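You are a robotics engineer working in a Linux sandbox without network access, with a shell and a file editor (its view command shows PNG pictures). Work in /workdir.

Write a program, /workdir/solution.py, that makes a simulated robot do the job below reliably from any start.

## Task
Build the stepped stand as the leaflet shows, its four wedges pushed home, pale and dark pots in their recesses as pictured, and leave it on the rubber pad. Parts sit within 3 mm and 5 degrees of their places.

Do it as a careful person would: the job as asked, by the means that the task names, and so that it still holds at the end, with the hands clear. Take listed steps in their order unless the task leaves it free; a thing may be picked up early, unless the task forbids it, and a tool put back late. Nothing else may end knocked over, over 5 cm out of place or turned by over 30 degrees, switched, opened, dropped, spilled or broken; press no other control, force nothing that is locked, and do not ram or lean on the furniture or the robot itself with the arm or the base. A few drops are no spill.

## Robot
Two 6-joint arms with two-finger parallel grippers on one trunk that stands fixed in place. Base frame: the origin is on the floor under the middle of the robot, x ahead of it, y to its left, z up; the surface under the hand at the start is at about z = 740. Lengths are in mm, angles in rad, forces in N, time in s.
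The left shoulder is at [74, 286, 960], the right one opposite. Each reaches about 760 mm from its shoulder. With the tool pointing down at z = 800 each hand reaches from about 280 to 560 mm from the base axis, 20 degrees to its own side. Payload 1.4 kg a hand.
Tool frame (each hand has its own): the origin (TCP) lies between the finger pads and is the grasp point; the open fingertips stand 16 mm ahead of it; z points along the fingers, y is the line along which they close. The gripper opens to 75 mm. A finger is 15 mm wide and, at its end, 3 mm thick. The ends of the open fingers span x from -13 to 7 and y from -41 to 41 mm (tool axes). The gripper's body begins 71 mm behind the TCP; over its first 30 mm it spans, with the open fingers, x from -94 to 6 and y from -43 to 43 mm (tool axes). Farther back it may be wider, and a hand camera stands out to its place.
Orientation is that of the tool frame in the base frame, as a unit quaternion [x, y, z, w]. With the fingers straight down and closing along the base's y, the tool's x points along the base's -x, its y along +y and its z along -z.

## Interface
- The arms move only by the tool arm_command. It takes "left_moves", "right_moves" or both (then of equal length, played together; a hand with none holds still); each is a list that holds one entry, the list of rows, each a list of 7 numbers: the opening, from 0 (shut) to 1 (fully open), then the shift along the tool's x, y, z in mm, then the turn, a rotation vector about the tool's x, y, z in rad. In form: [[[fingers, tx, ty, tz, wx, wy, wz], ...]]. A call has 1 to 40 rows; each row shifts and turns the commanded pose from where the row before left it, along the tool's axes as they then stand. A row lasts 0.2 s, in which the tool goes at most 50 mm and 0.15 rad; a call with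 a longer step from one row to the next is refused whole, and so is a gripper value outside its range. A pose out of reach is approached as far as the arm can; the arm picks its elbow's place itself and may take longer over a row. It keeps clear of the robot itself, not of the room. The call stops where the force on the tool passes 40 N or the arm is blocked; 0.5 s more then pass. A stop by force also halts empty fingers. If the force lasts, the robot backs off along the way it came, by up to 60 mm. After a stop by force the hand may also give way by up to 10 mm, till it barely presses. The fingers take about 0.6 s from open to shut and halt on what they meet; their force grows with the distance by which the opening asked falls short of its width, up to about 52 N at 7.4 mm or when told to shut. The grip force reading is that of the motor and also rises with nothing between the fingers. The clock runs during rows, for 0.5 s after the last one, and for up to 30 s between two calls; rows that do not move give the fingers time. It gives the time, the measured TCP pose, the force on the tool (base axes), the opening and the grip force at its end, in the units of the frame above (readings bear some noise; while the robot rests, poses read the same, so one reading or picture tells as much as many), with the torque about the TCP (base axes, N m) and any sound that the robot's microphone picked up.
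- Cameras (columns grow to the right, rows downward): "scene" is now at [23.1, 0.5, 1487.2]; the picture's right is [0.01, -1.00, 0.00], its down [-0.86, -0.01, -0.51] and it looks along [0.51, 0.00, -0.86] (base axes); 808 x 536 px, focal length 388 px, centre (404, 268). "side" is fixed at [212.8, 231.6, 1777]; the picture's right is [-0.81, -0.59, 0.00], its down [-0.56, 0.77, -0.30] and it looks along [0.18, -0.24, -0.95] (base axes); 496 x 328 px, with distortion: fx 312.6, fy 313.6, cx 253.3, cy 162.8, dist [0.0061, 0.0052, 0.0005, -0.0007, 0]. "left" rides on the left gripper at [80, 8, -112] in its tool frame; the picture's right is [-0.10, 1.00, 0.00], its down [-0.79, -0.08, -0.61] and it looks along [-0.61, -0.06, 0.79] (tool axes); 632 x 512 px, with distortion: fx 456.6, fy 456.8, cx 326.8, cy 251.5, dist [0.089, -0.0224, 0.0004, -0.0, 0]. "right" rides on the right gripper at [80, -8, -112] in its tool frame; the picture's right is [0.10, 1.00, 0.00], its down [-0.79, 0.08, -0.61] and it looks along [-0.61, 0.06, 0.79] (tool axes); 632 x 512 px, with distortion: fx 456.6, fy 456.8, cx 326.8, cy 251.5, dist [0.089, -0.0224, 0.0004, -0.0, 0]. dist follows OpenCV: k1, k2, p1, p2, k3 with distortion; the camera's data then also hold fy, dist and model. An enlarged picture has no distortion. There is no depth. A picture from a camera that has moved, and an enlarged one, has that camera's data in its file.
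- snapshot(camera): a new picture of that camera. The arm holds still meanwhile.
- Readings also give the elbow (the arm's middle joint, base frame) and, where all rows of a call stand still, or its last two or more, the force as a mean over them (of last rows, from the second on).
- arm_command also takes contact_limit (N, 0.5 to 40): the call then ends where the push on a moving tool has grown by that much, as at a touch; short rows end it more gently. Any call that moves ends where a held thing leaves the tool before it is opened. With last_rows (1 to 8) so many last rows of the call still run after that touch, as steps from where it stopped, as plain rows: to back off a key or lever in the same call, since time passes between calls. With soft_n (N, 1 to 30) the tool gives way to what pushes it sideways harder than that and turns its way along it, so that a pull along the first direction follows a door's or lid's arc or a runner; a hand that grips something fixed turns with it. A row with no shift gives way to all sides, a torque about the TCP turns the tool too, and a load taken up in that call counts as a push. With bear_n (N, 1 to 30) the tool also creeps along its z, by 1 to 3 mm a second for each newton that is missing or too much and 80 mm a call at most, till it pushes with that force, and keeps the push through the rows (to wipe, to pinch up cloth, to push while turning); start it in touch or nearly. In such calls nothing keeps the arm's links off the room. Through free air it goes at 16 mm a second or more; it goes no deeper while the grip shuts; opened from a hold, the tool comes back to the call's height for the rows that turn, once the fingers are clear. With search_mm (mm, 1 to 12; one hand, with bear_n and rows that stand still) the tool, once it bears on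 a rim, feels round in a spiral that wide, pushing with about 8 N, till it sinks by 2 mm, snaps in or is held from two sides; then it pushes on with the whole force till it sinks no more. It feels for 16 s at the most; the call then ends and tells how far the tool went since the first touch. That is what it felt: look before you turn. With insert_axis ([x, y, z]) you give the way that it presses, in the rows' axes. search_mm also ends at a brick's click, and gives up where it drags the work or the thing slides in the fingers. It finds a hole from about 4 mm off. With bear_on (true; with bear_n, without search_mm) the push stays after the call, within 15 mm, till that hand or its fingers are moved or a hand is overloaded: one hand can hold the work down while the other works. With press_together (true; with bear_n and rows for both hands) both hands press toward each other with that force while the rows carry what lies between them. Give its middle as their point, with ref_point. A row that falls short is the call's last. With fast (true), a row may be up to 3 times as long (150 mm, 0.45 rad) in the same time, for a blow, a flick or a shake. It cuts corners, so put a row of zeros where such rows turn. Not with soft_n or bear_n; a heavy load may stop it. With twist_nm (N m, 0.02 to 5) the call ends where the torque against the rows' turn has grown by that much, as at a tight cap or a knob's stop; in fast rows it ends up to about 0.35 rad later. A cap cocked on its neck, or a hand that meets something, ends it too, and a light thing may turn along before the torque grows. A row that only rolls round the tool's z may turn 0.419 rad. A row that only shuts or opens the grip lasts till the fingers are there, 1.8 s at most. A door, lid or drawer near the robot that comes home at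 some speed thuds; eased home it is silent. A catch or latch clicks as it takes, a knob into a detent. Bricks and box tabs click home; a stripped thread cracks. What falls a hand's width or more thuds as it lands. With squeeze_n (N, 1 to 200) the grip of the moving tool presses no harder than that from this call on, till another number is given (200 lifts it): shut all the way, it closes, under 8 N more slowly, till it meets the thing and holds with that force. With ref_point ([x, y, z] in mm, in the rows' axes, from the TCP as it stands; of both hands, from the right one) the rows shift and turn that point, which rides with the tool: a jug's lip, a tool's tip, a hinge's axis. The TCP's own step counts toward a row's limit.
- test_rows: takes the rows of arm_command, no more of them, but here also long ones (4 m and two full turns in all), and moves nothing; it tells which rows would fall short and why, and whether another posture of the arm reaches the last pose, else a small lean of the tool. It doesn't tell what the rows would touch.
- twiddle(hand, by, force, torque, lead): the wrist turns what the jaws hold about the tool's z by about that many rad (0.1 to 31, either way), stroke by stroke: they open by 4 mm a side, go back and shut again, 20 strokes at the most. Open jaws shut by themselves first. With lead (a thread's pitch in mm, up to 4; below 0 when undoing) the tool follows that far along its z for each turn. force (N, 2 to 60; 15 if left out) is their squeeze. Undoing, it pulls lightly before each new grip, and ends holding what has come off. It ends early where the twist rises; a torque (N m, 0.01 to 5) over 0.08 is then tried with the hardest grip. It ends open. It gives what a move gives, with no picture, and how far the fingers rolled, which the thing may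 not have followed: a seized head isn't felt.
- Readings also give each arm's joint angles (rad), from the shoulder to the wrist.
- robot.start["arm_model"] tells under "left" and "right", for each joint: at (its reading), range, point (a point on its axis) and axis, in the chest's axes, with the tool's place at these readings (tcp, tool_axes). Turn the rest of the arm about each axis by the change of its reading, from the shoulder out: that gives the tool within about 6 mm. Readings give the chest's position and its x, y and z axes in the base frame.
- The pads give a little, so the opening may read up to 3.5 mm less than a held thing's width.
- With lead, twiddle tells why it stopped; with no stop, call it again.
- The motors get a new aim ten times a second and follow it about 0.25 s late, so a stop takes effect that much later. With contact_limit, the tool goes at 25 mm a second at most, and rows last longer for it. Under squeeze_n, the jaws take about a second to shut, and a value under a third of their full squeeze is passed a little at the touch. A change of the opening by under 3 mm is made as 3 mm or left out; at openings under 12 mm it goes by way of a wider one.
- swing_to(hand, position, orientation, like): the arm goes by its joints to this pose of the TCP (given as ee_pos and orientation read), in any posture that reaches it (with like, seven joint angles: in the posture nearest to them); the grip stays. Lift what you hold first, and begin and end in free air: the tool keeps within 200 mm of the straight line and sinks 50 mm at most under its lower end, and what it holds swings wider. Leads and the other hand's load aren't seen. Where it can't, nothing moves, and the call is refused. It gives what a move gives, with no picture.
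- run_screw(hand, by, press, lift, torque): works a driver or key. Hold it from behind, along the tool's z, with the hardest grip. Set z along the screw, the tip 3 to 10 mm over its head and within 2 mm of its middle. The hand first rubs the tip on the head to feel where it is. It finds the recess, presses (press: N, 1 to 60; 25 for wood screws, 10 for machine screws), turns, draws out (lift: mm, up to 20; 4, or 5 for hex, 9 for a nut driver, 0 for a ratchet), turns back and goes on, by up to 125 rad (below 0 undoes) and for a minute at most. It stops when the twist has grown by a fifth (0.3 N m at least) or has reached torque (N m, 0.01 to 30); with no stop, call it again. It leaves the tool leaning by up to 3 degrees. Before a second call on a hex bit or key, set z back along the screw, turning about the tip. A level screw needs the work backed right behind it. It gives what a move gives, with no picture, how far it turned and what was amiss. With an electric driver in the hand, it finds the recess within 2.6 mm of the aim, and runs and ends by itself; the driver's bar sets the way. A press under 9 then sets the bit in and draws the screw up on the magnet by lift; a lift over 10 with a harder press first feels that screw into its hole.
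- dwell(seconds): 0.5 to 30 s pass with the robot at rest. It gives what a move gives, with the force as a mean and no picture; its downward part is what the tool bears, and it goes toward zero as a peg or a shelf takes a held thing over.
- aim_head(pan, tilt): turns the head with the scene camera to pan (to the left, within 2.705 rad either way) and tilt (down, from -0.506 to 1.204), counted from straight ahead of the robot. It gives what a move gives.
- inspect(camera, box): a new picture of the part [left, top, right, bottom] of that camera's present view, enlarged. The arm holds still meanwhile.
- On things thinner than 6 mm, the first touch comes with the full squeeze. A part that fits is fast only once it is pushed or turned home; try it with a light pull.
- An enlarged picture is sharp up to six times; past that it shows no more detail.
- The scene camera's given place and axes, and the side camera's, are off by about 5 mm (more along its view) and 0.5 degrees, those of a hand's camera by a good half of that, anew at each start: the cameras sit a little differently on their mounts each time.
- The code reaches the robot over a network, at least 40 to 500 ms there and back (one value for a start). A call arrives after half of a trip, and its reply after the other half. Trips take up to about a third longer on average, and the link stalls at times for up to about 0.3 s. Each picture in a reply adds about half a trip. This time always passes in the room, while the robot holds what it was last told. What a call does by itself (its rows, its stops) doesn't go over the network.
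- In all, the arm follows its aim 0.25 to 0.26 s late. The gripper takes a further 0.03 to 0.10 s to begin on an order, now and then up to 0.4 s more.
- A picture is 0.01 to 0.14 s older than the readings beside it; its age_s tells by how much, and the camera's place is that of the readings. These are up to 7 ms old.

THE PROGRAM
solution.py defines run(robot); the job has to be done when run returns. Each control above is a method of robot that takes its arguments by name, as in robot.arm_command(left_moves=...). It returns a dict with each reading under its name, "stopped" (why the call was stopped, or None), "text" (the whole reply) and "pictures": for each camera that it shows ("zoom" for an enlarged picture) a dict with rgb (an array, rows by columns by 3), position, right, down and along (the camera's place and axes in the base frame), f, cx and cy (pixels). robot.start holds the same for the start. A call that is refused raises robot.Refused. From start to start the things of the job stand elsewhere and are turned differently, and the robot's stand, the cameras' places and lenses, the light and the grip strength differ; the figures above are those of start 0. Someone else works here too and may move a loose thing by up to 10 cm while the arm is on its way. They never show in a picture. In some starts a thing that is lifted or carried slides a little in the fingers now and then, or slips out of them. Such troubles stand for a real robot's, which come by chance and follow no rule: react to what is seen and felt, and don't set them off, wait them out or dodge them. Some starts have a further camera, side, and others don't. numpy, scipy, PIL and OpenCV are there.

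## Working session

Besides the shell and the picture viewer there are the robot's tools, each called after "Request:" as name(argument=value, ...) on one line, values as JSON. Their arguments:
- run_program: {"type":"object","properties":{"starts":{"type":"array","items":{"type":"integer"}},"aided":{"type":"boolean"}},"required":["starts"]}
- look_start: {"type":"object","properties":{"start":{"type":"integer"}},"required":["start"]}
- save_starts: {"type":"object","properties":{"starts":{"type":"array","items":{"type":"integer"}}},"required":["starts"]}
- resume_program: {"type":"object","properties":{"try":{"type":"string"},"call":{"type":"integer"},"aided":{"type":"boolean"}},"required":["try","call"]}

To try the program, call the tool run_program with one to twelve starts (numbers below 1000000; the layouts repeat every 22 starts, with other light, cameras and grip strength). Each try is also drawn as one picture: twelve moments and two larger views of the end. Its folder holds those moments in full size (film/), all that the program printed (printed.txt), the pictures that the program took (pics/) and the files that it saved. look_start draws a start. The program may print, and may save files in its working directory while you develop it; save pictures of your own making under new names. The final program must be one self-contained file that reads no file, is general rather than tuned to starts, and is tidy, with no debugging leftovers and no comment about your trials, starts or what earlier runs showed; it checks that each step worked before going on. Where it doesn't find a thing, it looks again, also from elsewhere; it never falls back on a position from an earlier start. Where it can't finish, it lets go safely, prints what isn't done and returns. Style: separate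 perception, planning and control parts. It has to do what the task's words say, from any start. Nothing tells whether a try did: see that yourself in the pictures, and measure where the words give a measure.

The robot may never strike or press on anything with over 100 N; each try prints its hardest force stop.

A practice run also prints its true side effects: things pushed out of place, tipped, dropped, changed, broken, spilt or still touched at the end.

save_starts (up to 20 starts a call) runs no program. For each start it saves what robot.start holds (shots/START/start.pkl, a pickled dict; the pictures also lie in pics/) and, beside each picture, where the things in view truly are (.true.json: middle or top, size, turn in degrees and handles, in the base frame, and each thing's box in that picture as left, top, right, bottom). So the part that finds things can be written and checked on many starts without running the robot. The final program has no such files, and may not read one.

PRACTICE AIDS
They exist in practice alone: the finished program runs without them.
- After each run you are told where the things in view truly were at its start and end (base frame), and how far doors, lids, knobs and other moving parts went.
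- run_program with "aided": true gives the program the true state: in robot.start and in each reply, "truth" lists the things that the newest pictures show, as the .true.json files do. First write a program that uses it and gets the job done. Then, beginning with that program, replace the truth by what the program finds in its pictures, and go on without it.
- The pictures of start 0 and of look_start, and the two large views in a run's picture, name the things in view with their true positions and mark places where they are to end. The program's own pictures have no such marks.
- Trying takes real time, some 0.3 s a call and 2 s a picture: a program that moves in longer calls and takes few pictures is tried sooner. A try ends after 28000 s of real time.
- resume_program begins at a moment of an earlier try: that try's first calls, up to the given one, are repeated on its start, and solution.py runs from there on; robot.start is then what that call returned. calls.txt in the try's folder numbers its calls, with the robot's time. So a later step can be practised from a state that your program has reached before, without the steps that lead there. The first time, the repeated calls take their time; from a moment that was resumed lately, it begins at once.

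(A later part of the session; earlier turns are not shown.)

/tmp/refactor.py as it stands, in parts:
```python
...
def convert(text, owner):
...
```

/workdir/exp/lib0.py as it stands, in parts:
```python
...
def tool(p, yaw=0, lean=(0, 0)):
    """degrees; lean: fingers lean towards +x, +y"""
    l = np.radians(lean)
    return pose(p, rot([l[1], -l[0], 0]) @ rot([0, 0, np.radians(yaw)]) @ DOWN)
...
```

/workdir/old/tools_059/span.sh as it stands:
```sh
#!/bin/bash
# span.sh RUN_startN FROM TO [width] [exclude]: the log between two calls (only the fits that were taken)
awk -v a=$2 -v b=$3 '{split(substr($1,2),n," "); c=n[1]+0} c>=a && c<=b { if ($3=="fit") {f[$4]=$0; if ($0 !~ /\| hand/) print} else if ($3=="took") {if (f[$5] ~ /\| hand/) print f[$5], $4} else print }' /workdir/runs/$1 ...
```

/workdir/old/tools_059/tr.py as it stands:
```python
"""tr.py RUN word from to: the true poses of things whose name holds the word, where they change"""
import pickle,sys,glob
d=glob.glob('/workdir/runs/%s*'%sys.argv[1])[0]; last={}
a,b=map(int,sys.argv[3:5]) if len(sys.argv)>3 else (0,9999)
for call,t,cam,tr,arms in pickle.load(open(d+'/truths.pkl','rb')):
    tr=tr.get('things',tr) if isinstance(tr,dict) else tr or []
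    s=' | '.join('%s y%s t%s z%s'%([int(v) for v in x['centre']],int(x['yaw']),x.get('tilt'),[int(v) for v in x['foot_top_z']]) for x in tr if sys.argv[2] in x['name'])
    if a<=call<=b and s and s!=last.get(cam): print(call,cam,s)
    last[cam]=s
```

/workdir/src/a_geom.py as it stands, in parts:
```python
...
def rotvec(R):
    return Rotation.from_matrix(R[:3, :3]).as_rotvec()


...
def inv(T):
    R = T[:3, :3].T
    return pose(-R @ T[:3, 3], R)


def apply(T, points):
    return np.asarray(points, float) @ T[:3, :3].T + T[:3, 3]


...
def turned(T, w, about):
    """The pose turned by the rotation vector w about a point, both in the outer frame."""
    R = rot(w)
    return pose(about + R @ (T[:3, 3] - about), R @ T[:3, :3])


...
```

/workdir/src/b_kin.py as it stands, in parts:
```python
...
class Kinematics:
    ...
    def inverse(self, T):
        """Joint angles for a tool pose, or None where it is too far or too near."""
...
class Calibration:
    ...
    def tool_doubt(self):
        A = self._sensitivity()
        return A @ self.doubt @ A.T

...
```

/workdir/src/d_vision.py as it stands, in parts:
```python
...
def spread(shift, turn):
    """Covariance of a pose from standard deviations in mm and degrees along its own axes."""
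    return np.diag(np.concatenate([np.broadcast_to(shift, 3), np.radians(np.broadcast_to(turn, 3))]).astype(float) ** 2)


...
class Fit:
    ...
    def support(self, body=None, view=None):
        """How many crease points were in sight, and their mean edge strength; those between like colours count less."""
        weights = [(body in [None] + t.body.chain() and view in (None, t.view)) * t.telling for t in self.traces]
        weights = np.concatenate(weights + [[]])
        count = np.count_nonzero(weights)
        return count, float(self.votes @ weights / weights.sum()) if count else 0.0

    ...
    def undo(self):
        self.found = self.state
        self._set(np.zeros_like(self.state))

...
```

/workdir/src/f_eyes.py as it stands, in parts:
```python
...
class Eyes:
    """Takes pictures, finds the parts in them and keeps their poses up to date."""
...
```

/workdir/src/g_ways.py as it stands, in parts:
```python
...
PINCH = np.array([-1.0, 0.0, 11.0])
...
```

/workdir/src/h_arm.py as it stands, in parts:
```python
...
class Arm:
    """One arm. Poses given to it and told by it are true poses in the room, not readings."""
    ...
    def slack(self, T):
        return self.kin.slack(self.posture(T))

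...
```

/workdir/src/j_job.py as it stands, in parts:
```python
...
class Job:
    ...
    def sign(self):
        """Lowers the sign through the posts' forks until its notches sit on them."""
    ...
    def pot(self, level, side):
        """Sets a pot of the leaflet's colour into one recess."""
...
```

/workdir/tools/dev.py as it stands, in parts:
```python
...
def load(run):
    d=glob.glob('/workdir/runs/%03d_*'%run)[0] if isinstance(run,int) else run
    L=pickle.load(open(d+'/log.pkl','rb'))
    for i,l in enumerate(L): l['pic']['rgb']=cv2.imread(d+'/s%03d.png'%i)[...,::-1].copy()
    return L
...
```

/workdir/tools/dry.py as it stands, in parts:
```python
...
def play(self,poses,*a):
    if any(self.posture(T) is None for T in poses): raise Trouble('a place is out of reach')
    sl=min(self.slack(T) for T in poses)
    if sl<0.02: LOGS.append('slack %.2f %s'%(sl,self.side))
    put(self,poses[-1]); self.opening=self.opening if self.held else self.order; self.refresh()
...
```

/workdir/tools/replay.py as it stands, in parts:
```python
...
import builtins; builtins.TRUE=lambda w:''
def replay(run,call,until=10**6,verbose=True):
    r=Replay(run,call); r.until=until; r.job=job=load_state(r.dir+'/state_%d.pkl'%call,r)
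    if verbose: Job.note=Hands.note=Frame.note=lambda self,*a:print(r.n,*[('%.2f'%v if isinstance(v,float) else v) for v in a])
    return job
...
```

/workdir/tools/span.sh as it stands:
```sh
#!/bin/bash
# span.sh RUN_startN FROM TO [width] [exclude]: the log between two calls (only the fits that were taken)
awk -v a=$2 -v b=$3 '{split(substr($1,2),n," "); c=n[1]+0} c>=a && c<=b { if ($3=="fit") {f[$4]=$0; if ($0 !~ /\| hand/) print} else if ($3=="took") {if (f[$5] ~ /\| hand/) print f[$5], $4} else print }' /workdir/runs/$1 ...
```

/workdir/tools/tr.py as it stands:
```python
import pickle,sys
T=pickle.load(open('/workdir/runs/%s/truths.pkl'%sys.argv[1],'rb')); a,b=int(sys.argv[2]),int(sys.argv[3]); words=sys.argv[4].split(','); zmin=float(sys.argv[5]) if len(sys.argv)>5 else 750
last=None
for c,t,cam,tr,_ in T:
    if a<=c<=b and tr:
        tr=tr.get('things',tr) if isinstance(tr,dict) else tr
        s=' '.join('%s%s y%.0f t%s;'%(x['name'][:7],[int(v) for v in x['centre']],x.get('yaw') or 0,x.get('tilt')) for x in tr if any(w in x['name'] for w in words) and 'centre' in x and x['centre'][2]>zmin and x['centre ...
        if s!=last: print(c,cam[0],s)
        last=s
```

```bash
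cd /workdir; cat > /tmp/j.py <<'E'
import pickle,sys,numpy as np
np.set_printoptions(precision=3,suppress=True,linewidth=200)
run,a,b,side=sys.argv[1],int(sys.argv[2]),int(sys.argv[3]),sys.argv[4]
with open('/workdir/runs/'+run+'/replies.pkl','rb') as f:
    while f.peek(1):
        n,name,r=pickle.load(f)
        if a<=n<=b and not r['pictures']:
            print(n,np.array(r[side+'_joint angles']),np.array(r[side+'_ee_pos']).round(1),r[side+'_ft_force'],r[side+'_finger_force'],r['text'][:0], r['stopped'])
E
python3 /tmp/j.py 067_start120 877 893 right; python3 - <<'E'
import pickle
s=pickle.load(open('/workdir/shots/0/start.pkl','rb'))
print(s['arm_model']['right']['range'])
E
```

```text
878 [-0.054  1.121  0.     0.723  0.688  1.227 -0.649] [ 679.3 -302.5  850.2] [-5.4, 0.3, -0.7] 0.0  None
879 [-0.051  1.145  0.     0.66   0.705  1.229 -0.648] [ 686.7 -300.9  856.4] [1.9, -0.3, 0.4] 0.0  None
881 [-0.049  1.22   0.     0.604  0.668  1.234 -0.653] [ 697.8 -301.3  835.5] [-2.1, 0.7, -0.7] 0.0  None
882 [-0.049  1.236  0.     0.593  0.684  1.234 -0.653] [ 694.9 -301.6  827.5] [1.3, 0.1, 0.4] 0.1  None
884 [-0.056  1.288  0.     0.534  0.691  1.223 -0.653] [ 698.9 -304.6  816.6] [-15.0, 2.1, -0.6] 0.2  None
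885 [-0.059  1.306  0.     0.55   0.7    1.234 -0.656] [ 690.8 -307.7  798.5] [-9.2, 1.5, -0.7] 0.0  None
886 [-0.058  1.304  0.     0.532  0.688  1.227 -0.649] [ 697.7 -305.3  807.6] [-6.8, 0.0, -0.2] 0.0  None
887 [-0.058  1.265  0.     0.538  0.672  1.227 -0.651] [ 705.1 -306.5  831.1] [-7.0, 1.2, -0.5] 0.0  None
888 [-0.056  1.283  0.     0.525  0.67   1.23  -0.653] [ 706.  -305.6  824.9] [4.8, -0.5, 2.3] 0.3  None
889 [-0.054  1.272  0.     0.55   0.665  1.225 -0.654] [ 703.5 -303.8  823.6] [3.1, -0.7, 4.4] 0.1  None
890 [-0.052  1.279  0.     0.538  0.674  1.23  -0.654] [ 703.5 -303.   822.5] [-4.1, -0.4, 2.7] 0.1  None
891 [-0.054  1.283  0.     0.532  0.677  1.223 -0.653] [ 702.9 -302.6  821.7] [-3.4, 0.2, 3.5] 0.1  None
892 [-0.052  1.288  0.     0.525  0.681  1.222 -0.648] [ 703.1 -301.9  821.1] [-3.6, 0.4, 4.9] 36.9  None
893 [-0.056  1.248  0.     0.541  0.744  1.218 -0.649] [ 691.4 -303.   832.5] [-8.1, 0.6, -1.3] 37.0  None
[[-2.58309, 3.01942], [-1.53589, 2.05949], [0.0, 0.0], [0.03491, 3.05433], [-1.53589, 1.53589], [0.03491, 3.10669], [-2.05949, 2.05949]]
```

```bash
cd /workdir/tools; cat > /tmp/r.py <<'E'
from replay import *
job=replay('067_start120',874,893,False)
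old=Arm._send
np.set_printoptions(precision=3,suppress=True,linewidth=200)
def send(self,aims,**o):
    r=old(self,aims,**o)
    q=self.kin.inverse(self.aim)
    print(self.rig.robot.n,'aimq',q,'err',(q-self.q)*1000,'lead',self.lead*1000,'sense',self.sense, 'slack %.2f'%self.kin.slack(self.q))
    return r
Arm._send=send
try: job.pot(0,-1)
except (End,Trouble) as e: print('end',e)
print(job.right.kin.bend)
E
cp /tmp/r.py r_tmp.py; python3 r_tmp.py 2>&1 | tail -16
```

```text
875 aimq [-0.465 -0.203  1.83   1.194  1.446 -0.415] err [ 4.032  8.256 -4.259 -4.943  3.441  1.657] lead [-0.511  1.662 -0.922 -0.042 -0.135 -0.692] sense [-1.  1. -1.  1. -1. -1.] slack 0.34
Traceback (most recent call last):
  File "/workdir/tools/r_tmp.py", line 11, in <module>
    try: job.pot(0,-1)
         ~~~~~~~^^^^^^
  File "/workdir/src/j_job.py", line 355, in pot
    self.frame.watch()
    ~~~~~~~~~~~~~~~~^^
  File "/workdir/src/f_frame.py", line 60, in watch
    if min(self.fit(view, before)) < 0.55:
           ~~~~~~~~^^^^^^^^^^^^^^
  File "/workdir/src/f_frame.py", line 53, in fit
    self.note("watch", P6(self.base.T), *["%s %.2f" % (P6(part.local), fit.support(part)[1]) for part in self.boards])
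    ^^^^^^^^^
AttributeError: 'Frame' object has no attribute 'note'
```

```bash
cd /workdir/tools; sed -i 's/^def replay(run,call,until=10\*\*6,verbose=True):/def replay(run,call,until=10**6,verbose=True):\n    Job.note=Hands.note=Frame.note=lambda self,*a:None/' replay.py; python3 r_tmp.py 2>&1 | tail -16
```

```text
878 aimq [-0.054  1.141  0.678  0.701  1.227 -0.653] err [ -0.486  19.512 -45.225  13.319  -0.431  -4.067] lead [-0.256  0.831 -0.461 -0.021 -0.068 -0.346] sense [ 1.  1. -1.  1. -1. -1.] slack 0.13
879 aimq [-0.05   1.15   0.654  0.708  1.231 -0.653] err [ 1.288  4.584 -6.192  2.698  1.52  -5.443] lead [  0.52    9.918 -24.461   6.384   1.223  -0.725] sense [ 1.     1.    -1.     1.    -0.113 -1.   ] slack 0.11
881 aimq [-0.048  1.259  0.546  0.7    1.236 -0.657] err [  0.966  39.375 -58.313  32.487   1.513  -4.038] lead [  0.52    9.918 -24.461   6.384   1.223  -0.725] sense [ 0.982  1.    -1.    -0.651  0.83  -1.   ] slack 0.09
882 aimq [-0.051  1.265  0.547  0.711  1.23  -0.656] err [ -2.473  29.335 -46.153  26.858  -4.426  -2.87 ] lead [ -0.79   21.828 -36.461  19.668  -0.607  -0.182] sense [ 0.235  1.    -1.     1.    -0.217 -0.872] slack 0.09
884 aimq [-0.057  1.331  0.467  0.728  1.227 -0.656] err [ -0.995  43.016 -67.494  36.669   3.745  -3.34 ] lead [ -0.79   21.828 -36.461  19.668  -0.607  -0.182] sense [-1.     1.    -1.     1.    -1.    -0.885] slack 0.07
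885 aimq [-0.062  1.328  0.479  0.718  1.236 -0.656] err [ -2.778  21.619 -70.613  17.992   2.226  -0.196] lead [ -1.571  24.5   -36.743  17.453   3.213  -0.207] sense [-1.     1.    -1.     1.     1.    -0.865] slack 0.07
886 aimq [-0.06   1.306  0.485  0.696  1.229 -0.65 ] err [ -1.65    2.353 -46.97    8.149   2.304  -0.867] lead [ -0.54   17.06  -45.951   9.069   1.051   2.298] sense [-0.56  -1.    -1.    -1.    -0.453  0.194] slack 0.07
887 aimq [-0.057  1.298  0.495  0.694  1.233 -0.656] err [  0.936  32.623 -43.348  22.377   5.791  -5.258] lead [ -0.052  11.44  -47.109  11.175   2.277   0.029] sense [-0.12  -1.     1.    -1.     0.364 -1.   ] slack 0.07
888 aimq [-0.056  1.302  0.51   0.684  1.234 -0.656] err [  0.036  19.456 -15.496  13.949   4.496  -3.196] lead [ -0.052  11.44  -47.109  11.175   2.277   0.029] sense [ 0.319  1.     1.    -0.008  1.    -1.   ] slack 0.06
889 aimq [-0.052  1.307  0.52   0.694  1.233 -0.657] err [  1.783  35.083 -29.847  29.489   7.587  -2.612] lead [  0.597  16.839 -38.153  20.77    1.223  -0.764] sense [ 0.759  1.     1.     0.761  0.732 -0.897] slack 0.07
890 aimq [-0.05   1.313  0.527  0.699  1.236 -0.654] err [  1.53   34.353 -10.574  24.602   6.213  -0.161] lead [  1.079  23.687 -32.151  25.018   4.082   0.136] sense [ 0.865  1.     1.     1.     1.    -0.456] slack 0.07
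891 aimq [-0.053  1.319  0.534  0.7    1.235 -0.652] err [ 1.213 36.247  1.882 22.737 11.845  1.136] lead [  0.163  29.958 -26.522  29.063   3.607   0.875] sense [ 0.305  1.     1.     0.027  0.711 -0.013] slack 0.07
892 aimq [-0.053  1.319  0.534  0.7    1.235 -0.652] err [-0.787 31.247  8.882 18.737 12.845 -3.864] lead [  0.163  29.958 -26.522  29.063   3.607   0.875] sense [ 0.305  1.     1.     0.027  0.711 -0.013] slack 0.06
893 aimq [-0.059  1.273  0.481  0.764  1.223 -0.654] err [ -2.65   24.945 -59.532  19.562   4.762  -4.667] lead [  0.163  29.958 -26.522  29.063   3.607   0.875] sense [-1.    -1.    -1.     1.    -0.074 -0.942] slack 0.07
end 
-0.2399636738551163
```

```bash
cd /workdir; cat src/g_plan.py | sed -n 1,175p
```

```text
# ---------------------------------------------------------------- planning: clearance, grasps and routes

LEAST_SLACK, AMPLE_SLACK = 0.06, 0.13


def hand_pose(point, front, lean=0.0, tip=0.0):
    """The tool at a point, its camera behind it as seen along the level direction front. Its fingers lean to the
    front by lean and, across that, to the left by tip (degrees)."""
    front = unit(front)
    level = np.array([-front, np.cross(Z, front), -Z]).T
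    return pose(point, rot(front * math.radians(tip)) @ level @ rot(Y * -math.radians(lean)))


def finger_poses(opening):
    return [(shape, pose(Y * side * opening / 2)) for shape, side in zip(FINGERS, (1, -1))]


def separation(a, b, b_in_a, enough):
    """The distance between two shapes, or enough if it is more."""
    for solid, points in ((a, apply(b_in_a, b.outline)), (b, apply(inv(b_in_a), a.outline))):
        points = points[((points > solid.low - enough) & (points < solid.high + enough)).all(1)]
        if len(points):
            enough = min(enough, solid.distance(points).min())
    return enough


def overlap(a, b):
    """How deep the boxes round two bodies lie in each other."""
    axes = np.hstack([a.T[:3, :3], b.T[:3, :3]])
    p, q = (body.at(body.shape.corners) @ axes for body in (a, b))
    return (np.minimum(p.max(0), q.max(0)) - np.maximum(p.min(0), q.min(0))).min()


class Obstacles:
    """Some bodies, as they stand now, to keep clear of."""

    def __init__(self, bodies):
        self.solids = [(b.shape, inv(b.T)) for b in bodies]
        corners = np.array([b.at(b.shape.corners) for b in bodies]).reshape(-1, 8, 3)
        self.low, self.high = corners.min(1), corners.max(1)

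    def clearance(self, solids, enough):
        """The least distance from some solids (shape, pose, extra berth), or enough if it is more."""
        for shape, T, berth in solids:
            corners, reach = apply(T, shape.corners), enough + berth
            near = ((self.low < corners.max(0) + reach) & (self.high > corners.min(0) - reach)).all(1)
            for i in np.flatnonzero(near):
                other, back = self.solids[i]
                enough = separation(other, shape.hull, back @ T, enough + berth) - berth
                if enough <= 0:
                    return enough
        return enough


class Planner:
    """Judges poses of one arm, with what it holds, against all else in the room."""

    ROOM, EASY = 12.0, 39.0

    def __init__(self, arm, world, others, ignore=(), opening=None):
        self.arm, self.slack = arm, 0.04
        self.opening = max(arm.opening, arm.order) if opening is None else opening
        self.load = [(b.shape, inv(arm.tool.T) @ b.T) for b in world.parts if arm.tool in b.chain() and b not in ignore]
        bodies = world.things() + world.fences + [b for other in others for b in other.bodies()]
        self.obstacles = Obstacles([b for b in bodies if b not in ignore and arm.tool not in b.chain()])
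        self.trunk = Obstacles([world.trunk])

    def clearance(self, T, enough):
        """How far the arm keeps from everything with the tool at this pose; below 0 if it can't be there. The robot
        guards its trunk by the readings, so the hand has to be clear of that as it is read, too."""
        arm, q = self.arm, self.arm.posture(T)
        if q is None or arm.kin.slack(q) < self.slack:
            return -99.0
        solids = arm.solids(T, q, self.opening)
        (upper_arm, upper_pose, _), berth = solids[-3], arm.own_berth
        enough = separation(upper_arm, arm.tool.shape, inv(upper_pose) @ T, enough + berth) - berth
        enough = self.trunk.clearance([(arm.tool.shape, arm.kin.forward(q), berth)], enough)
        return self.obstacles.clearance(solids + [(shape, T @ local, 0) for shape, local in self.load], enough)

    def ease(self, poses, least=LEAST_SLACK):
        """From 0, if the tool can't take one of the poses, to EASY, if all leave ample room and joint travel."""
        slack, room = min([0.25, *map(self.arm.slack, poses)]), 5.0
        for T in poses:
            room = self.clearance(T, room) if slack >= least and room > 0.5 else 0.0
        return 60 * slack + 150 * min(slack - LEAST_SLACK, 0.06) + 3 * room if room > 0.5 else 0.0

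    def _passable(self, A, B, margin):
        d, w = gap(A, B)
        n = 2 + int(np.linalg.norm(d) / 12 + np.linalg.norm(w) / 0.07)
        for s in sorted(np.arange(1, n) / n, key=lambda s: abs(s - 0.5)):
            T = between(A, B, s)
            if self.clearance(T, margin(T)) < margin(T) - 0.01:
                return False
        return True

    def _waypoints(self, A, B, count):
        rng = np.random.default_rng(count)
        points = [shifted(T, Z * up) for T in (A, B) for up in (25, 50, 90, 140, 200)]
        qa, qb = self.arm.posture(A), self.arm.posture(B)
        for _ in range(count):
            s = np.clip(rng.uniform(-0.25, 1.25), 0, 1)
            R = rot(Y * -rng.uniform(0, 0.5) * (rng.random() < 0.3)) @ self.arm.kin.forward(qa + s * (qb - qa))[:3, :3]
            p = between(A, B, s)[:3, 3] + rng.normal(0, 0.3 * count ** 0.5 * 15, 3) * (1, 1, 0) + Z * rng.uniform(0, 240)
            points.append(pose(p, R))
        return points

    def clear_above(self, T, room=ROOM):
        """The nearest pose straight above that has the room, or as much of it as is to be had."""
        here = self.clearance(T, room)
        best, top = T, here
        for up in range(10, 130, 10):
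            have = self.clearance(shifted(T, Z * up), room) if top < room - 0.04 * up else -99.0
            if have < min(here, 4) - 1.5:
                break
            if have - 0.04 * up > top + 1:
                best, top = shifted(T, Z * up), have - 0.04 * up
        return best

    def _over_the_parts(self, T):
        """The same pose or one above it at which hand and load would pass over any part that was left on the table."""
        lowest = apply(T, np.vstack([16 * Z, *(apply(local, shape.corners) for shape, local in self.load)]))[:, 2].min()
        higher = shifted(T, Z * (TABLE_Z + 68 - lowest))
        return higher if lowest < TABLE_Z + 60 and self.clearance(higher, self.ROOM) >= self.clearance(T, self.ROOM) else T

    def route(self, B):
        """Waypoints of a short free way from where the tool is to a pose."""
        A = self.arm.tool.T
        if self.arm.slack(B) < 0:
            raise Trouble("a place is out of reach")
        self.slack = max(-0.5, min(self.slack, self.arm.slack(A) - 0.01, self.arm.slack(B) - 0.01))
        start, end = self.clear_above(A), self.clear_above(B)
        if np.linalg.norm((B - A)[:2, 3]) > 60:
            start, end = self._over_the_parts(start), self._over_the_parts(end)
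        return [start] * (start is not A) + self._search(start, end, self.ROOM) + [B] * (end is not B)

    def _search(self, A, B, room):
        ends = [(T[:3, 3], max(-4, self.clearance(T, room)) - 1.5) for T in (A, B)]

        def margin(T):
            return min(room, *(have + 0.12 * np.linalg.norm(T[:3, 3] - p) for p, have in ends))

        if self._passable(A, B, margin):
            return [B]
        for count in (60, 250):
            nodes = [A, B] + [T for T in self._waypoints(A, B, count) if self.clearance(T, margin(T)) >= margin(T) - 0.01]
            places, turns = np.array([T[:3, 3] for T in nodes]), np.array([T[:3, :3].ravel() for T in nodes])
            cost = 25 + cdist(places, places) + 50 * cdist(turns, turns)
            free = set()
            for _ in range(6 * count):
                distance, before = dijkstra(cost, indices=1, return_predecessors=True)
                if not np.isfinite(distance[0]):
                    break
                path = [0]
                while path[-1] != 1:
                    path.append(before[path[-1]])
                for i, j in zip(path, path[1:]):
                    if (i, j) not in free and not self._passable(nodes[i], nodes[j], margin):
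                        cost[i, j] = cost[j, i] = np.inf
                        break
                    free.add((i, j))
                else:
                    return [nodes[i] for i in path[1:]]
        if room > 6:
            return self._search(A, B, room / 2)
        raise Trouble("no free way for the %s arm" % self.arm.side)
```

```bash
cd /workdir; sed -n 1,125p src/g_ways.py
```

```text
# ---------------------------------------------------------------- planning: how each part is held

PINCH = np.array([-1.0, 0.0, 11.0])


class Grasp:
    """A pose of the tool in a part's frame: the fingertips pinch over a point and reach down to its level. The faces
    that they meet may slope; the hand may be tipped or turned against them, and they come round as it closes. All that
    may be given in another frame that the part bears."""

    def __init__(self, point, front, width, lean, tip=0.0, merit=0.0, spare=14.0, slope=0.0, turn=0.0, frame=np.eye(4)):
        T = hand_pose((0, 0, 0), rot(Z * math.radians(turn)) @ front, lean, slope + tip)
        self.width, self.opening, self.merit = width, min(width + spare, STROKE), merit
        self.axis, self.point = (frame @ hand_pose((0, 0, 0), front, 0, slope))[:3, 1], apply(frame, point)
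        lowest = min(apply(T @ local, shape.solids[0])[:, 2].min() for shape, local in finger_poses(self.opening))
        self.T = frame @ shifted(T, np.subtract(point, (*apply(T, PINCH)[:2], lowest)))
        self.closed = turned(self.T, np.cross(self.T[:3, 1], self.axis), apply(self.T, PINCH))


def board_grasps():
    return [Grasp((x, 0, 88), X, 12, lean, merit=-0.15 * abs(lean - 30) - 0.2 * abs(x - 28), spare=18)
            for x in (18, 28, 38) for lean in range(15, 60, 5)]


def stretcher_grasps():
    return [Grasp((0, y, -4.5), -Y, 32, lean, tip, merit=-0.15 * abs(lean - 30) - 0.1 * abs(y) - 1.5 * abs(tip))
            for y in (0, 15, 30, 50) for lean in range(15, 50, 5) for tip in (0, 3, 6, 9)]


def wedge_grasps():
    """The hand leans to the wedge's -x side and has its camera there."""
    return [Grasp((-2.2, 0, 30), X, 7, lean, merit=-0.1 * abs(lean - 30), spare=12) for lean in range(8, 58, 2)]


def blind_wedge_grasps():
    """The hand stands almost upright, with its camera on the wedge's +x side."""
    return [Grasp((0, 0, 30), -X, 7, lean, merit=-0.3 * abs(lean + 8), spare=12) for lean in range(-20, 0, 2)]


@functools.cache
def shelf_grasps(side):
    return [Grasp((0, side * y, 1.5), -side * Y, 58, lean, side * tip,
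                  merit=-0.15 * abs(lean - 30) - 0.12 * abs(y - 5) - 1.5 * tip)
            for y in (-10, 0, 10, 35) for lean in range(15, 50, 5) for tip in (0, 3, 6)]


@functools.cache
def sign_grasps(side):
    """For more reach the hand is tipped as far as the holder lets the sign follow, and beyond that turned."""
    return [Grasp((0, side * y, 27), -side * Y, 6, lean, side * tip, spare=16 + turn / 2, turn=side * turn,
                  merit=-0.15 * abs(lean - 30) - 0.05 * abs(y - 20) - 1.5 * tip - 2 * turn)
            for y in (0, 20, 30, 40, 60) for lean in range(15, 65, 5)
            for tip, turn in ((0, 0), (3, 0), (6, 0), (9, 0), (8, 5), (8, 8), (8, 11), (8, 14))]


@functools.cache
def pot_grasps():
    """Round the whole pot or, where there is no room for that, by one wall."""
    leans = range(-15, 70, 5)
    return [Grasp((0, 0, 34), X, 46, lean, 0, -0.15 * abs(lean - 25) - 0.4 * (abs(turn) + abs(18 - spare)), spare, 0, turn)
            for lean in leans for turn, spare in ((0, 18), (0, 12), (12, 20), (-12, 20), (22, 24), (-22, 24))] \
        + [Grasp((2, side * 20.6, 39), X, 4, lean, 0, -18 - 0.15 * abs(lean - 20) - 0.3 * abs(turn), 15, side * -6.2, turn)
           for lean in leans for side in (1, -1) for turn in (0, 13, -13, 25, -25)]


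@functools.cache
def fallen_grasps(shape):
    """Across a pot or a wedge that lies on a side, the fingers slanting towards its foot by as much as need be; or along
    a wedge that lies flat."""
    def across(frame, point, width, spare, turns):
        return [Grasp(point, sense * X, width, -sense * slant, merit=-0.1 * abs(slant - 45) - 0.4 * abs(turn),
                      spare=spare, turn=turn, frame=frame)
                for sense in (1, -1) for slant in range(-48, 75, 6) for turn in turns]

    frames = [inv(T) for T in lying(shape)]
    if shape is POT:
        return across(frames[0], (37, 0, 14), 46, 16, (0, 14, -14, 26, -26))
    return across(frames[0], (29, 0, 1.2), 18, 13, (0, 18, -18)) + across(frames[1], (29, 0, 5), 7, 14, (0, 18, -18)) \
        + [Grasp((20, 0, 1.2), sense * Y, 40, lean, merit=-10, spare=12, frame=frames[0])
           for sense in (1, -1) for lean in range(-12, 50, 6)]


def rim_grasps(shape):
    """The far rim of a shelf's recess."""
    return [Grasp((24.5, y, RECESS_Z + 0.7), -Y, 9, lean, merit=-0.2 * lean, spare=11)
            for y in (RECESS_Y, -RECESS_Y) for lean in range(5, 40, 5) if shape is SHELF]


def rakes(shape):
    """The open fingertips behind a flat part, just over the table."""
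    height = shape.high[2] - shape.low[2]
    return [Grasp((shape.high[0] + 10 + height * math.tan(math.radians(lean)), y, shape.low[2] + 3), X, 60, lean,
                  merit=-0.2 * lean - 0.2 * abs(y)) for lean in range(20, 70, 5) for y in (0, 20, -20, 40, -40)]


def presses(shape):
    """The fingertips on top of a flat part."""
    return [Grasp((0, 0, shape.high[2] + 1), X, 60, lean, merit=-30 - 0.2 * lean) for lean in range(20, 70, 5)]


# ---------------------------------------------------------------- planning: how each part goes into its place

class Joint:
    """How a part goes into its place.

    path: its pose at each depth; home: its last depth; way: its direction; point: what enters first.
    across: the tight way; play, rock: the room, and the force with which it may be rocked, that way and the other.
    push: the forces to enter and to go home; aside: the side to keep to meanwhile; lee: a shift away from the rim.
    enough: what may lack at home; overrun: how much deeper it can seem; tight: whether it resists from the mouth on;
    tries: how often it is offered before the hand backs off."""

    def __init__(self, path, home, across, play, point=(0, 0, 0), way=-Z, push=(0, 1.5), rock=None, aside=0.0, lee=0.0,
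                 enough=1.5, overrun=np.inf, tight=False, tries=None):
        self.path, self.home, self.way, self.point = path, home, way, point
        self.across, self.play, self.rock = across, play, rock
        self.push, self.aside, self.lee = push, aside, lee
        self.enough, self.overrun, self.tight = enough, overrun, tight
        self.tries = tries or (4 if rock else 9)
        self.entered = min(0.5 * home, 3.0 if tight else 6.0)

    def tilt(self, turn, pivot):
        """Has the part go in turned about a point of it."""
        path = self.path
```

```bash
cd /workdir; tools/span.sh 067_start153 1040 1085 230 | grep -E "fit|TROUBLE|chose|take|> " | head -40; python3 tools/tr.py 067_start153 1040 1110 sign | cut -c1-200 | head
```

```text
[1040] > watch
[1041] fit 479 379/0.87 | stand 379/0.87 d[0 0.1 0 ] [-0 0 -0]; board 173/0.81 d[-0.1 0 0 ] [-0.2 -0 -0.1]; board 103/0.89 d[-0.2 0.1 0 ] [0.2 0 0.1]; stretcher 25/0.87 d[0.2 -0.1 0.1] [-0 -0.5 -0 ]
[1041] fit 480 379/0.87 | stand 379/0.87 d[-0 0 0] [-0 0 0]; board 173/0.81 d[-0 -0 0] [-0 -0 -0]; board 103/0.89 d[-0 0 0] [0 0 0]; stretcher 25/0.87 d[0 -0 0] [-0 -0 0]
[1041] fit 481 682/0.84 | shelf 245/0.76 d[0.2 0.1 0 ] [-0 -0 0.1]; shelf 194/0.85 d[-1 0.1 0 ] [-0 0.1 0 ]; shelf 243/0.92 d[-0.7 -0.1 0 ] [-0 -0.1 0 ]
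[1041] chose (array([0., 60., 27]), 'lean 60', 'merit -46.5') 0.0s
[1041] chose (array([0., -30., 27]), 'lean 60', 'merit -27.0') 0.1s
[1041] > fetch right 
[1041] > easiest right 
[1041] chose (array([0., -30., 27]), 'lean 60', 'merit -27.0') 0.1s
[1041] > take right sign 
[1045] fit 482 324/0.83 | hand 0/0.00 d[-0.3 0.4 1.1] [-0.2 -0.3 0.1]; sign 76/0.81 d[0.4 1.6 0.1] [0 -0.3 -0.1] calm
[1049] fit 484 316/0.81 | hand 0/0.00 d[-0.4 -0.2 -0.3] [0.1 -0.2 -0.1]; sign 27/0.82 d[-0.6 -1 -0 ] [-0 0.6 0 ] calm
[1057] fit 487 318/0.80 | hand 22/0.94 d[0.8 1.2 1.8] [0.2 -0.4 -0.4]; sign 22/0.94 d[-0.3 1.6 2.3] [1.5 -0.1 1.8] WIDE
[1060] fit 488 62/0.19 509/0.90 | hand 165/0.84 d[-0.3 1 0.5] [0.4 -0.4 -0.2]; sign 165/0.84 d[2.4 0.1 0.6] [0.9 -0.4 -1.2]; stand 286/0.76 d[-0 -0.1 -0 ] [-0 0 -0.1]; board 96/0.86 d[0.1 0.1 0 ] [-0 0 -0.1] calm
[1062] fit 490 62/0.22 510/0.90 | hand 165/0.85 d[-0.5 0.6 -0 ] [0.4 -0.3 -0 ]; sign 165/0.85 d[2.3 0.5 0 ] [1.1 -0.6 -1.1]; stand 287/0.76 d[-0.1 -0.1 0 ] [-0 0 -0.1]; board 96/0.86 d[0.1 0.2 0 ] [-0 0 -0.1] calm
[1062] TROUBLE the sign can't be made out in the hand
[1062] > recover 
[1066] > watch
[1067] fit 492 365/0.86 | stand 365/0.86 d[-0 -0 0] [-0 0 -0]; board 167/0.78 d[-0.2 0 0 ] [-0.3 -0 -0.1]; board 95/0.91 d[-0.2 -0.1 0 ] [0.1 0 0 ]; stretcher 25/0.86 d[0.2 -0.1 0.1] [-0 -0.6 -0 ]
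[1067] fit 493 363/0.86 | stand 363/0.86 d[-0 -0 0] [-0 0 -0]; board 167/0.78 d[-0 -0 0] [-0 -0 -0]; board 93/0.92 d[-0 -0 0] [0 0 0]; stretcher 25/0.86 d[0 0 0] [-0 -0 -0]
[1067] fit 494 682/0.82 | shelf 245/0.74 d[0.2 0.1 0 ] [-0 0 0.1]; shelf 194/0.81 d[-0.9 0.1 0 ] [-0 0.1 0.1]; shelf 243/0.92 d[-0.6 -0.1 0 ] [-0 -0 0]
[1067] > stand_up pot
[1067] > stand_up pot
[1067] > stand_up pot
[1067] > stand_up pot
[1067] > stand_up pot
[1067] > stand_up pot
[1067] > sign
[1067] > watch
[1068] fit 495 364/0.87 | stand 364/0.87 d[0 -0 0] [-0 0 0]; board 166/0.80 d[-0.2 0 0 ] [-0.3 -0 -0.1]; board 95/0.91 d[-0.2 -0.1 0 ] [0.1 0 0 ]; stretcher 25/0.86 d[0.1 -0.1 0.1] [-0 -0.6 -0 ]
[1068] fit 496 365/0.87 | stand 365/0.87 d[-0 -0 0] [-0 0 -0]; board 166/0.80 d[-0 -0 0] [-0 0 -0]; board 95/0.91 d[-0 -0 0] [-0 0 -0]; stretcher 25/0.86 d[0 -0 0] [-0 -0 0]
[1068] fit 497 682/0.81 | shelf 245/0.71 d[0.2 0.1 0 ] [-0 0 0.1]; shelf 194/0.82 d[-0.9 0.1 0 ] [-0 0.1 0.1]; shelf 243/0.92 d[-0.6 -0.1 0 ] [-0 -0 0]
[1068] > fetch right 
1041 s 
```

```bash
cd /workdir; cat > /tmp/m.py <<'E'
import sys
from PIL import Image
d='/workdir/runs/'+sys.argv[1]+'/'
cols=int(sys.argv[2]); W=int(sys.argv[3])
ims=[Image.open(d+(n if '.' in n else 'f'+n+'.jpg')).convert('RGB') for n in sys.argv[4:]]
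ims=[i.resize((W,int(i.height*W/i.width))) for i in ims]
rows=[ims[i:i+cols] for i in range(0,len(ims),cols)]
s=Image.new('RGB',(W*cols,sum(max(i.height for i in r) for r in rows))); y=0
for r in rows:
    for k,i in enumerate(r): s.paste(i,(k*W,y))
    y+=max(i.height for i in r)
s.save('/tmp/a.jpg',quality=88)
E
cp /tmp/m.py tools/mosaic.py; python3 tools/mosaic.py 067_start153 3 520 487_0 488_0 488_1
```

```text
(no output)
```

View /tmp/a.jpg

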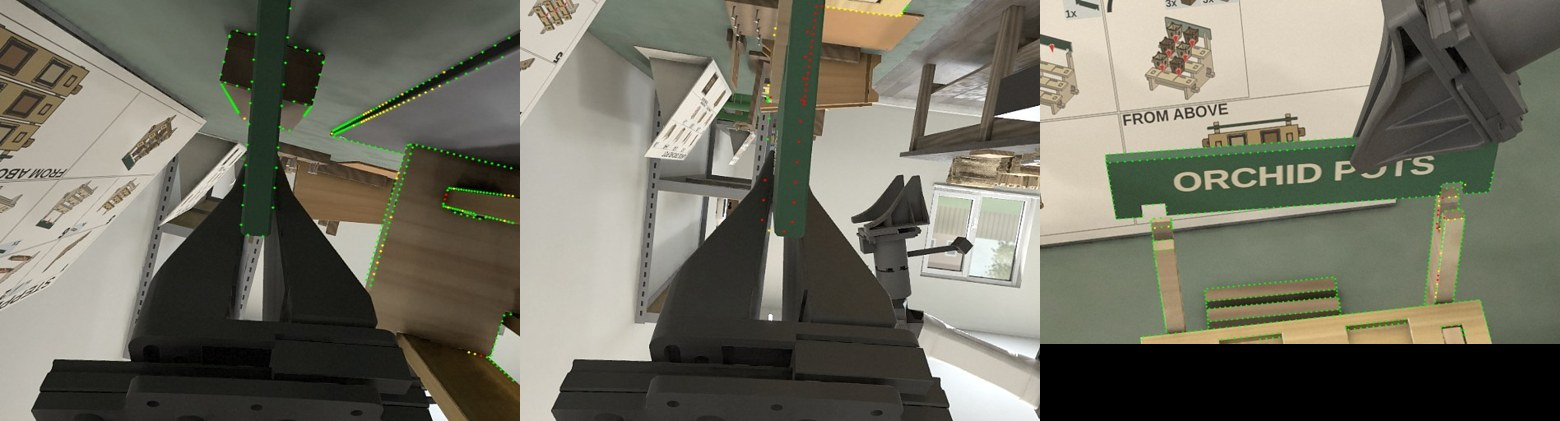

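```bash
cd /workdir/tools; ls ../runs/067_start153/state_* | tail -3; cat > r_tmp.py <<'E'
from replay import *
import glob
st=max(int(p.split('_')[-1][:-4]) for p in glob.glob('/workdir/runs/067_start153/state_*.pkl') if int(p.split('_')[-1][:-4])<1045)
job=replay('067_start153',st,1062,False)
views=[]
old=Eyes.wary_fit
def wf(self,v,seen,free):
    views.append((v,seen,free)); return old(self,v,seen,free)
Eyes.wary_fit=wf
try: job.sign()
except (End,Trouble) as e: print('end',e)
v,seen,free=views[-1]
arm=job.right; part=arm.held
print('opening',arm.opening,'grip',arm.grip_width, 'local',part.local[:3,3], np.degrees(rotvec(inv(arm.grasp.closed)@inv(part.local)@np.eye(4))) )
start=part.local
res=[]
for a in (-8,-4,0,4,8):
  for b in (-6,-3,0,3,6):
    part.local=turned(start, start[:3,1]*math.radians(a)+start[:3,2]*math.radians(b), PINCH)
    part.doubt=spread(1,1.5); arm.tool.doubt=arm.calibration.tool_doubt()
    fit=job.eyes.fit(v,seen,free); s=(fit.support(view=v[0]),fit.support(part,v[0]),fit.support(part,v[1])); T=part.local; fit.undo()
    d=inv(start)@T
    res.append((s[1][1]+s[2][1],a,b,np.round(s,2).tolist(),(apply(T,apply(inv(start),PINCH))-PINCH).round(1),np.degrees(rotvec(d)).round(1),np.degrees(fit.state[3:6]).round(1)))
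for r in sorted(res,key=lambda r:-r[0])[:6]: print(r[1:])
E
python3 r_tmp.py 2>&1 | tail -12
```

```text
../runs/067_start153/state_816.pkl
../runs/067_start153/state_868.pkl
../runs/067_start153/state_928.pkl
end the sign can't be made out in the hand
opening 5.0 grip 6.0 local [11.   0.3 54.7] [1.5 1.  1. ]
(0, -3, [[90.0, 0.65], [50.0, 0.92], [147.0, 0.9]], array([-1.2,  0.9, -0.4]), array([ 0.9, -0.5, -1.4]), array([0., 0., 0.]))
(4, -3, [[91.0, 0.67], [50.0, 0.92], [147.0, 0.9]], array([-1.2,  0.9, -0.4]), array([ 0.9, -0.5, -1.5]), array([0., 0., 0.]))
(4, 0, [[95.0, 0.65], [54.0, 0.87], [147.0, 0.91]], array([-0.5,  0.9,  0.1]), array([ 1.2, -0.4, -1.4]), array([0., 0., 0.]))
(-4, 0, [[94.0, 0.64], [53.0, 0.85], [146.0, 0.91]], array([-0.7,  1. ,  0.1]), array([ 1.2, -0.5, -1.4]), array([0., 0., 0.]))
(-4, -3, [[89.0, 0.38], [52.0, 0.37], [146.0, 0.92]], array([ 0.4, -1.2,  0.8]), array([-0.6, -0.6, -3. ]), array([0., 0., 0.]))
(-4, -6, [[90.0, 0.21], [47.0, 0.2], [144.0, 0.94]], array([ 1.6, -2.9,  0.8]), array([ 0.1, -0.7, -2.2]), array([0., 0., 0.]))
```

```bash
cd /workdir; tools/span.sh 067_start131 752 812 200 | grep -E "shelf|TROUBLE|chose|take|> (slide|shift|find|seek)|found" | grep -v "stand_up" | head -50; python3 tools/tr.py 067_start131 752 862 shelf | cut -c1-200 | head -14
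```

```text
[756] fit 377 357/0.75 529/0.72 | hand 351/0.76 d[-0.1 -0.5 -0 ] [0.1 -0 -0 ]; shelf 351/0.76 d[0 -0.1 0.2] [-0.1 0 0 ]; stand 324/0.77 d[-0.1 -0.2 0 ] [0 0 -0.1]; board 144/0.77 d[0.1 0.1 0 ] [0.2 0 
[761] fit 379 350/0.80 547/0.71 | hand 0/0.00 d[0.7 0.8 -0 ] [-0.2 0.1 -0.2]; shelf 291/0.78 d[-0.4 -0 -0.3] [0 -0.2 0.1]; stand 632/0.79 d[0 0.1 0 ] [-0 0 0] calm
[761] left shelf True 10.37 [-0.4 -0 -0.3] [0 -0.2 0.1] 
[761] STATE shelf 1 step 15
[761] > shelf 
[762] fit 381 140/0.81 | shelf 140/0.81 d[-1.3 -0.4 -0 ] [0 -0 0.3]
[762] fit 382 10/0.92 | shelf 10/0.92 d[-0.3 -0 0 ] [0 0 0.2]
[762] > shelf_arm 
[762] chose (array([0 , 0 , 1.5]), 'lean 31', 'merit -9.6') 0.1s
[762] chose (array([0 , 35 , 1.5]), 'lean 16', 'merit -14.8') 0.1s
[762] chose (array([0 , 0 , 1.5]), 'lean 31', 'merit -9.6') 0.1s
[762] chose (array([0 , 0 , 1.5]), 'lean 31', 'merit -9.6') 0.1s
[762] > take left shelf 
[764] fit 383 678/0.76 | hand 0/0.00 d[-0.4 -0.7 0.2] [-0.1 0.1 0.2]; shelf 141/0.85 d[-1.2 0.7 0 ] [-0 -0 0.3] calm
[767] fit 385 593/0.76 | hand 0/0.00 d[-0.9 -0.5 -0.4] [-0.1 0.1 0.1]; shelf 161/0.88 d[-0 -0.3 0 ] [0 -0 0] calm
[775] TROUBLE the shelf went astray [423.6 219.9 740 ] [0 -0 0.4] 
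[781] fit 389 226/0.90 | shelf 226/0.90 d[-0.7 0.3 -0 ] [-0 0 0.1]
[781] > find shelf
[782] fit 390 335/0.12 | shelf 335/0.12 d[-6.1 -3.4 -0 ] [0 -0 1.2]
[782] fit 391 335/0.13 | shelf 335/0.13 d[-6.7 -3.2 -0 ] [0 -0 0.3]
[782] > seek 
755 l step sh[374,-77,807] y-89 t0;
760 l step sh[374,-76,807] y-89 t0;
```

```bash
cd /workdir; tools/span.sh 067_start131 762 860 150 | grep -vE "stand_up|> (watch|outlooks|sightings|review|seek)|stand |watch|/0\.[0-3]|chose|route" | head -75
```

```text
[762] fit 381 140/0.81 | shelf 140/0.81 d[-1.3 -0.4 -0 ] [0 -0 0.3]
[762] fit 382 10/0.92 | shelf 10/0.92 d[-0.3 -0 0 ] [0 0 0.2]
[762] > shelf_arm 
[762] > fetch left 
[762] > easiest left 
[762] > take left shelf 
[763] l 18 at [422 224.4 807.1] miss [1.9 1.4 -0.4] F [1.1 0 0.9] o 72.00
[765] l 5 at [421.3 224.7 778.9] miss [1.3 1.8 -1.2] F [0.5 0.3 -0.5] o 72.00
[766] l 3 at [421.9 226.3 777.6] miss [0.7 0.2 0.2] F [-0.1 0.2 0.4] o 72.00
[768] l 4 at [422.2 226.4 764.3] miss [0.4 -0.1 -0 ] F [-0.6 0.2 -0.7] o 72.00
[769] l 3 at [422.6 226.3 762.8] miss [-0 -0 -1] F [-2 -0.1 1.8] o 72.00
[770] l 3 at [423 226.4 763.2] miss [-0.5 -0.1 -1.4] F [-0.6 0.5 1.5] o 72.00
[771] l 3 at [423.1 226.3 763.2] miss [-0.5 -0.1 -1.5] F [-1.1 -0.1 1.9] o 72.00
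[772] l 3 at [423.1 226.4 762.9] miss [-0.6 -0.2 -1.1] F [-0.8 -0.2 2 ] o 72.00
[773] l 1 at [422.9 223.9 766.7] miss [-0.3 2.4 -4.9] F [-2 0 4.6] o 0.00
[774] l 1 at [422.3 225 763.1] miss [0.3 1.3 -1.4] F [-1.4 -0.2 1.3] o 72.40
[775] l 7 at [421.1 223.7 804.3] miss [1.3 1.2 3.8] F [-0.1 0.7 -0.7] o 72.40
[775] TROUBLE the shelf went astray [423.6 219.9 740 ] [0 -0 0.4] 
[775] > recover 
[776] l 2 at [421.8 223.3 804.4] miss [-0.8 0.4 -0.1] F [2.3 -0.1 -0.2] o 72.40
[777] l 3 at [421.5 222 804.4] miss [0.3 1.3 0 ] F [-0.2 -0.6 1.3] o 72.40
[778] r 2 at [287.7 -402.4 1013.7] miss [0.6 0.8 0.4] F [0 -0.6 0.3] o 18.80
[779] r 3 at [286.5 -402.5 1012.4] miss [1.2 0.1 1.3] F [1.2 -0.3 -0.1] o 18.80
[780] l 24 at [299.6 397.8 1000.5] miss [0.4 2.2 -0.5] F [-0.8 -0.6 -0.5] o 72.40
[781] fit 389 226/0.90 | shelf 226/0.90 d[-0.7 0.3 -0 ] [-0 0 0.1]
[781] > find shelf
[787] l 15 at [239.4 87.8 1009.6] miss [0.6 0.5 0.4] F [-0.3 0.7 -1 ] o 72.40
[793] fit 401 191/0.77 | shelf 191/0.77 d[-2.6 -0.6 -0 ] [-0 0 -0.6]
[793] fit 402 191/0.77 | shelf 191/0.77 d[-0 -0 -0] [-0 0 -0]
[794] l 15 at [298 396.8 999.1] miss [2 3.2 0.9] F [-1.2 0 -0.1] o 72.40
[794] found [452.3 216.7 748.2] [0.2 -8.6 1.4]
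```

```bash
cd /workdir; python3 /tmp/j.py 067_start131 772 775 left | cut -c1-170; python3 tools/mosaic.py 067_start131 3 520 383_0 385_0 390_0 402_0
```

```text
772 [ 0.068  0.653  0.     1.904  0.532  1.04  -1.44 ] [428.1 228.3 759.2] [-0.8, -0.2, 2.0] 0.1  None
773 [ 0.072  0.646  0.     1.897  0.55   1.033 -1.433] [428.1 225.9 763. ] [-2.0, 0.0, 4.6] 34.3  None
774 [ 0.072  0.653  0.     1.902  0.538  1.04  -1.431] [427.5 226.8 759.7] [-1.4, -0.2, 1.3] 0.1  None
775 [ 0.075  0.555  0.     1.864  0.679  1.04  -1.429] [425.6 225.9 800.7] [-0.1, 0.7, -0.7] 0.0  None
```

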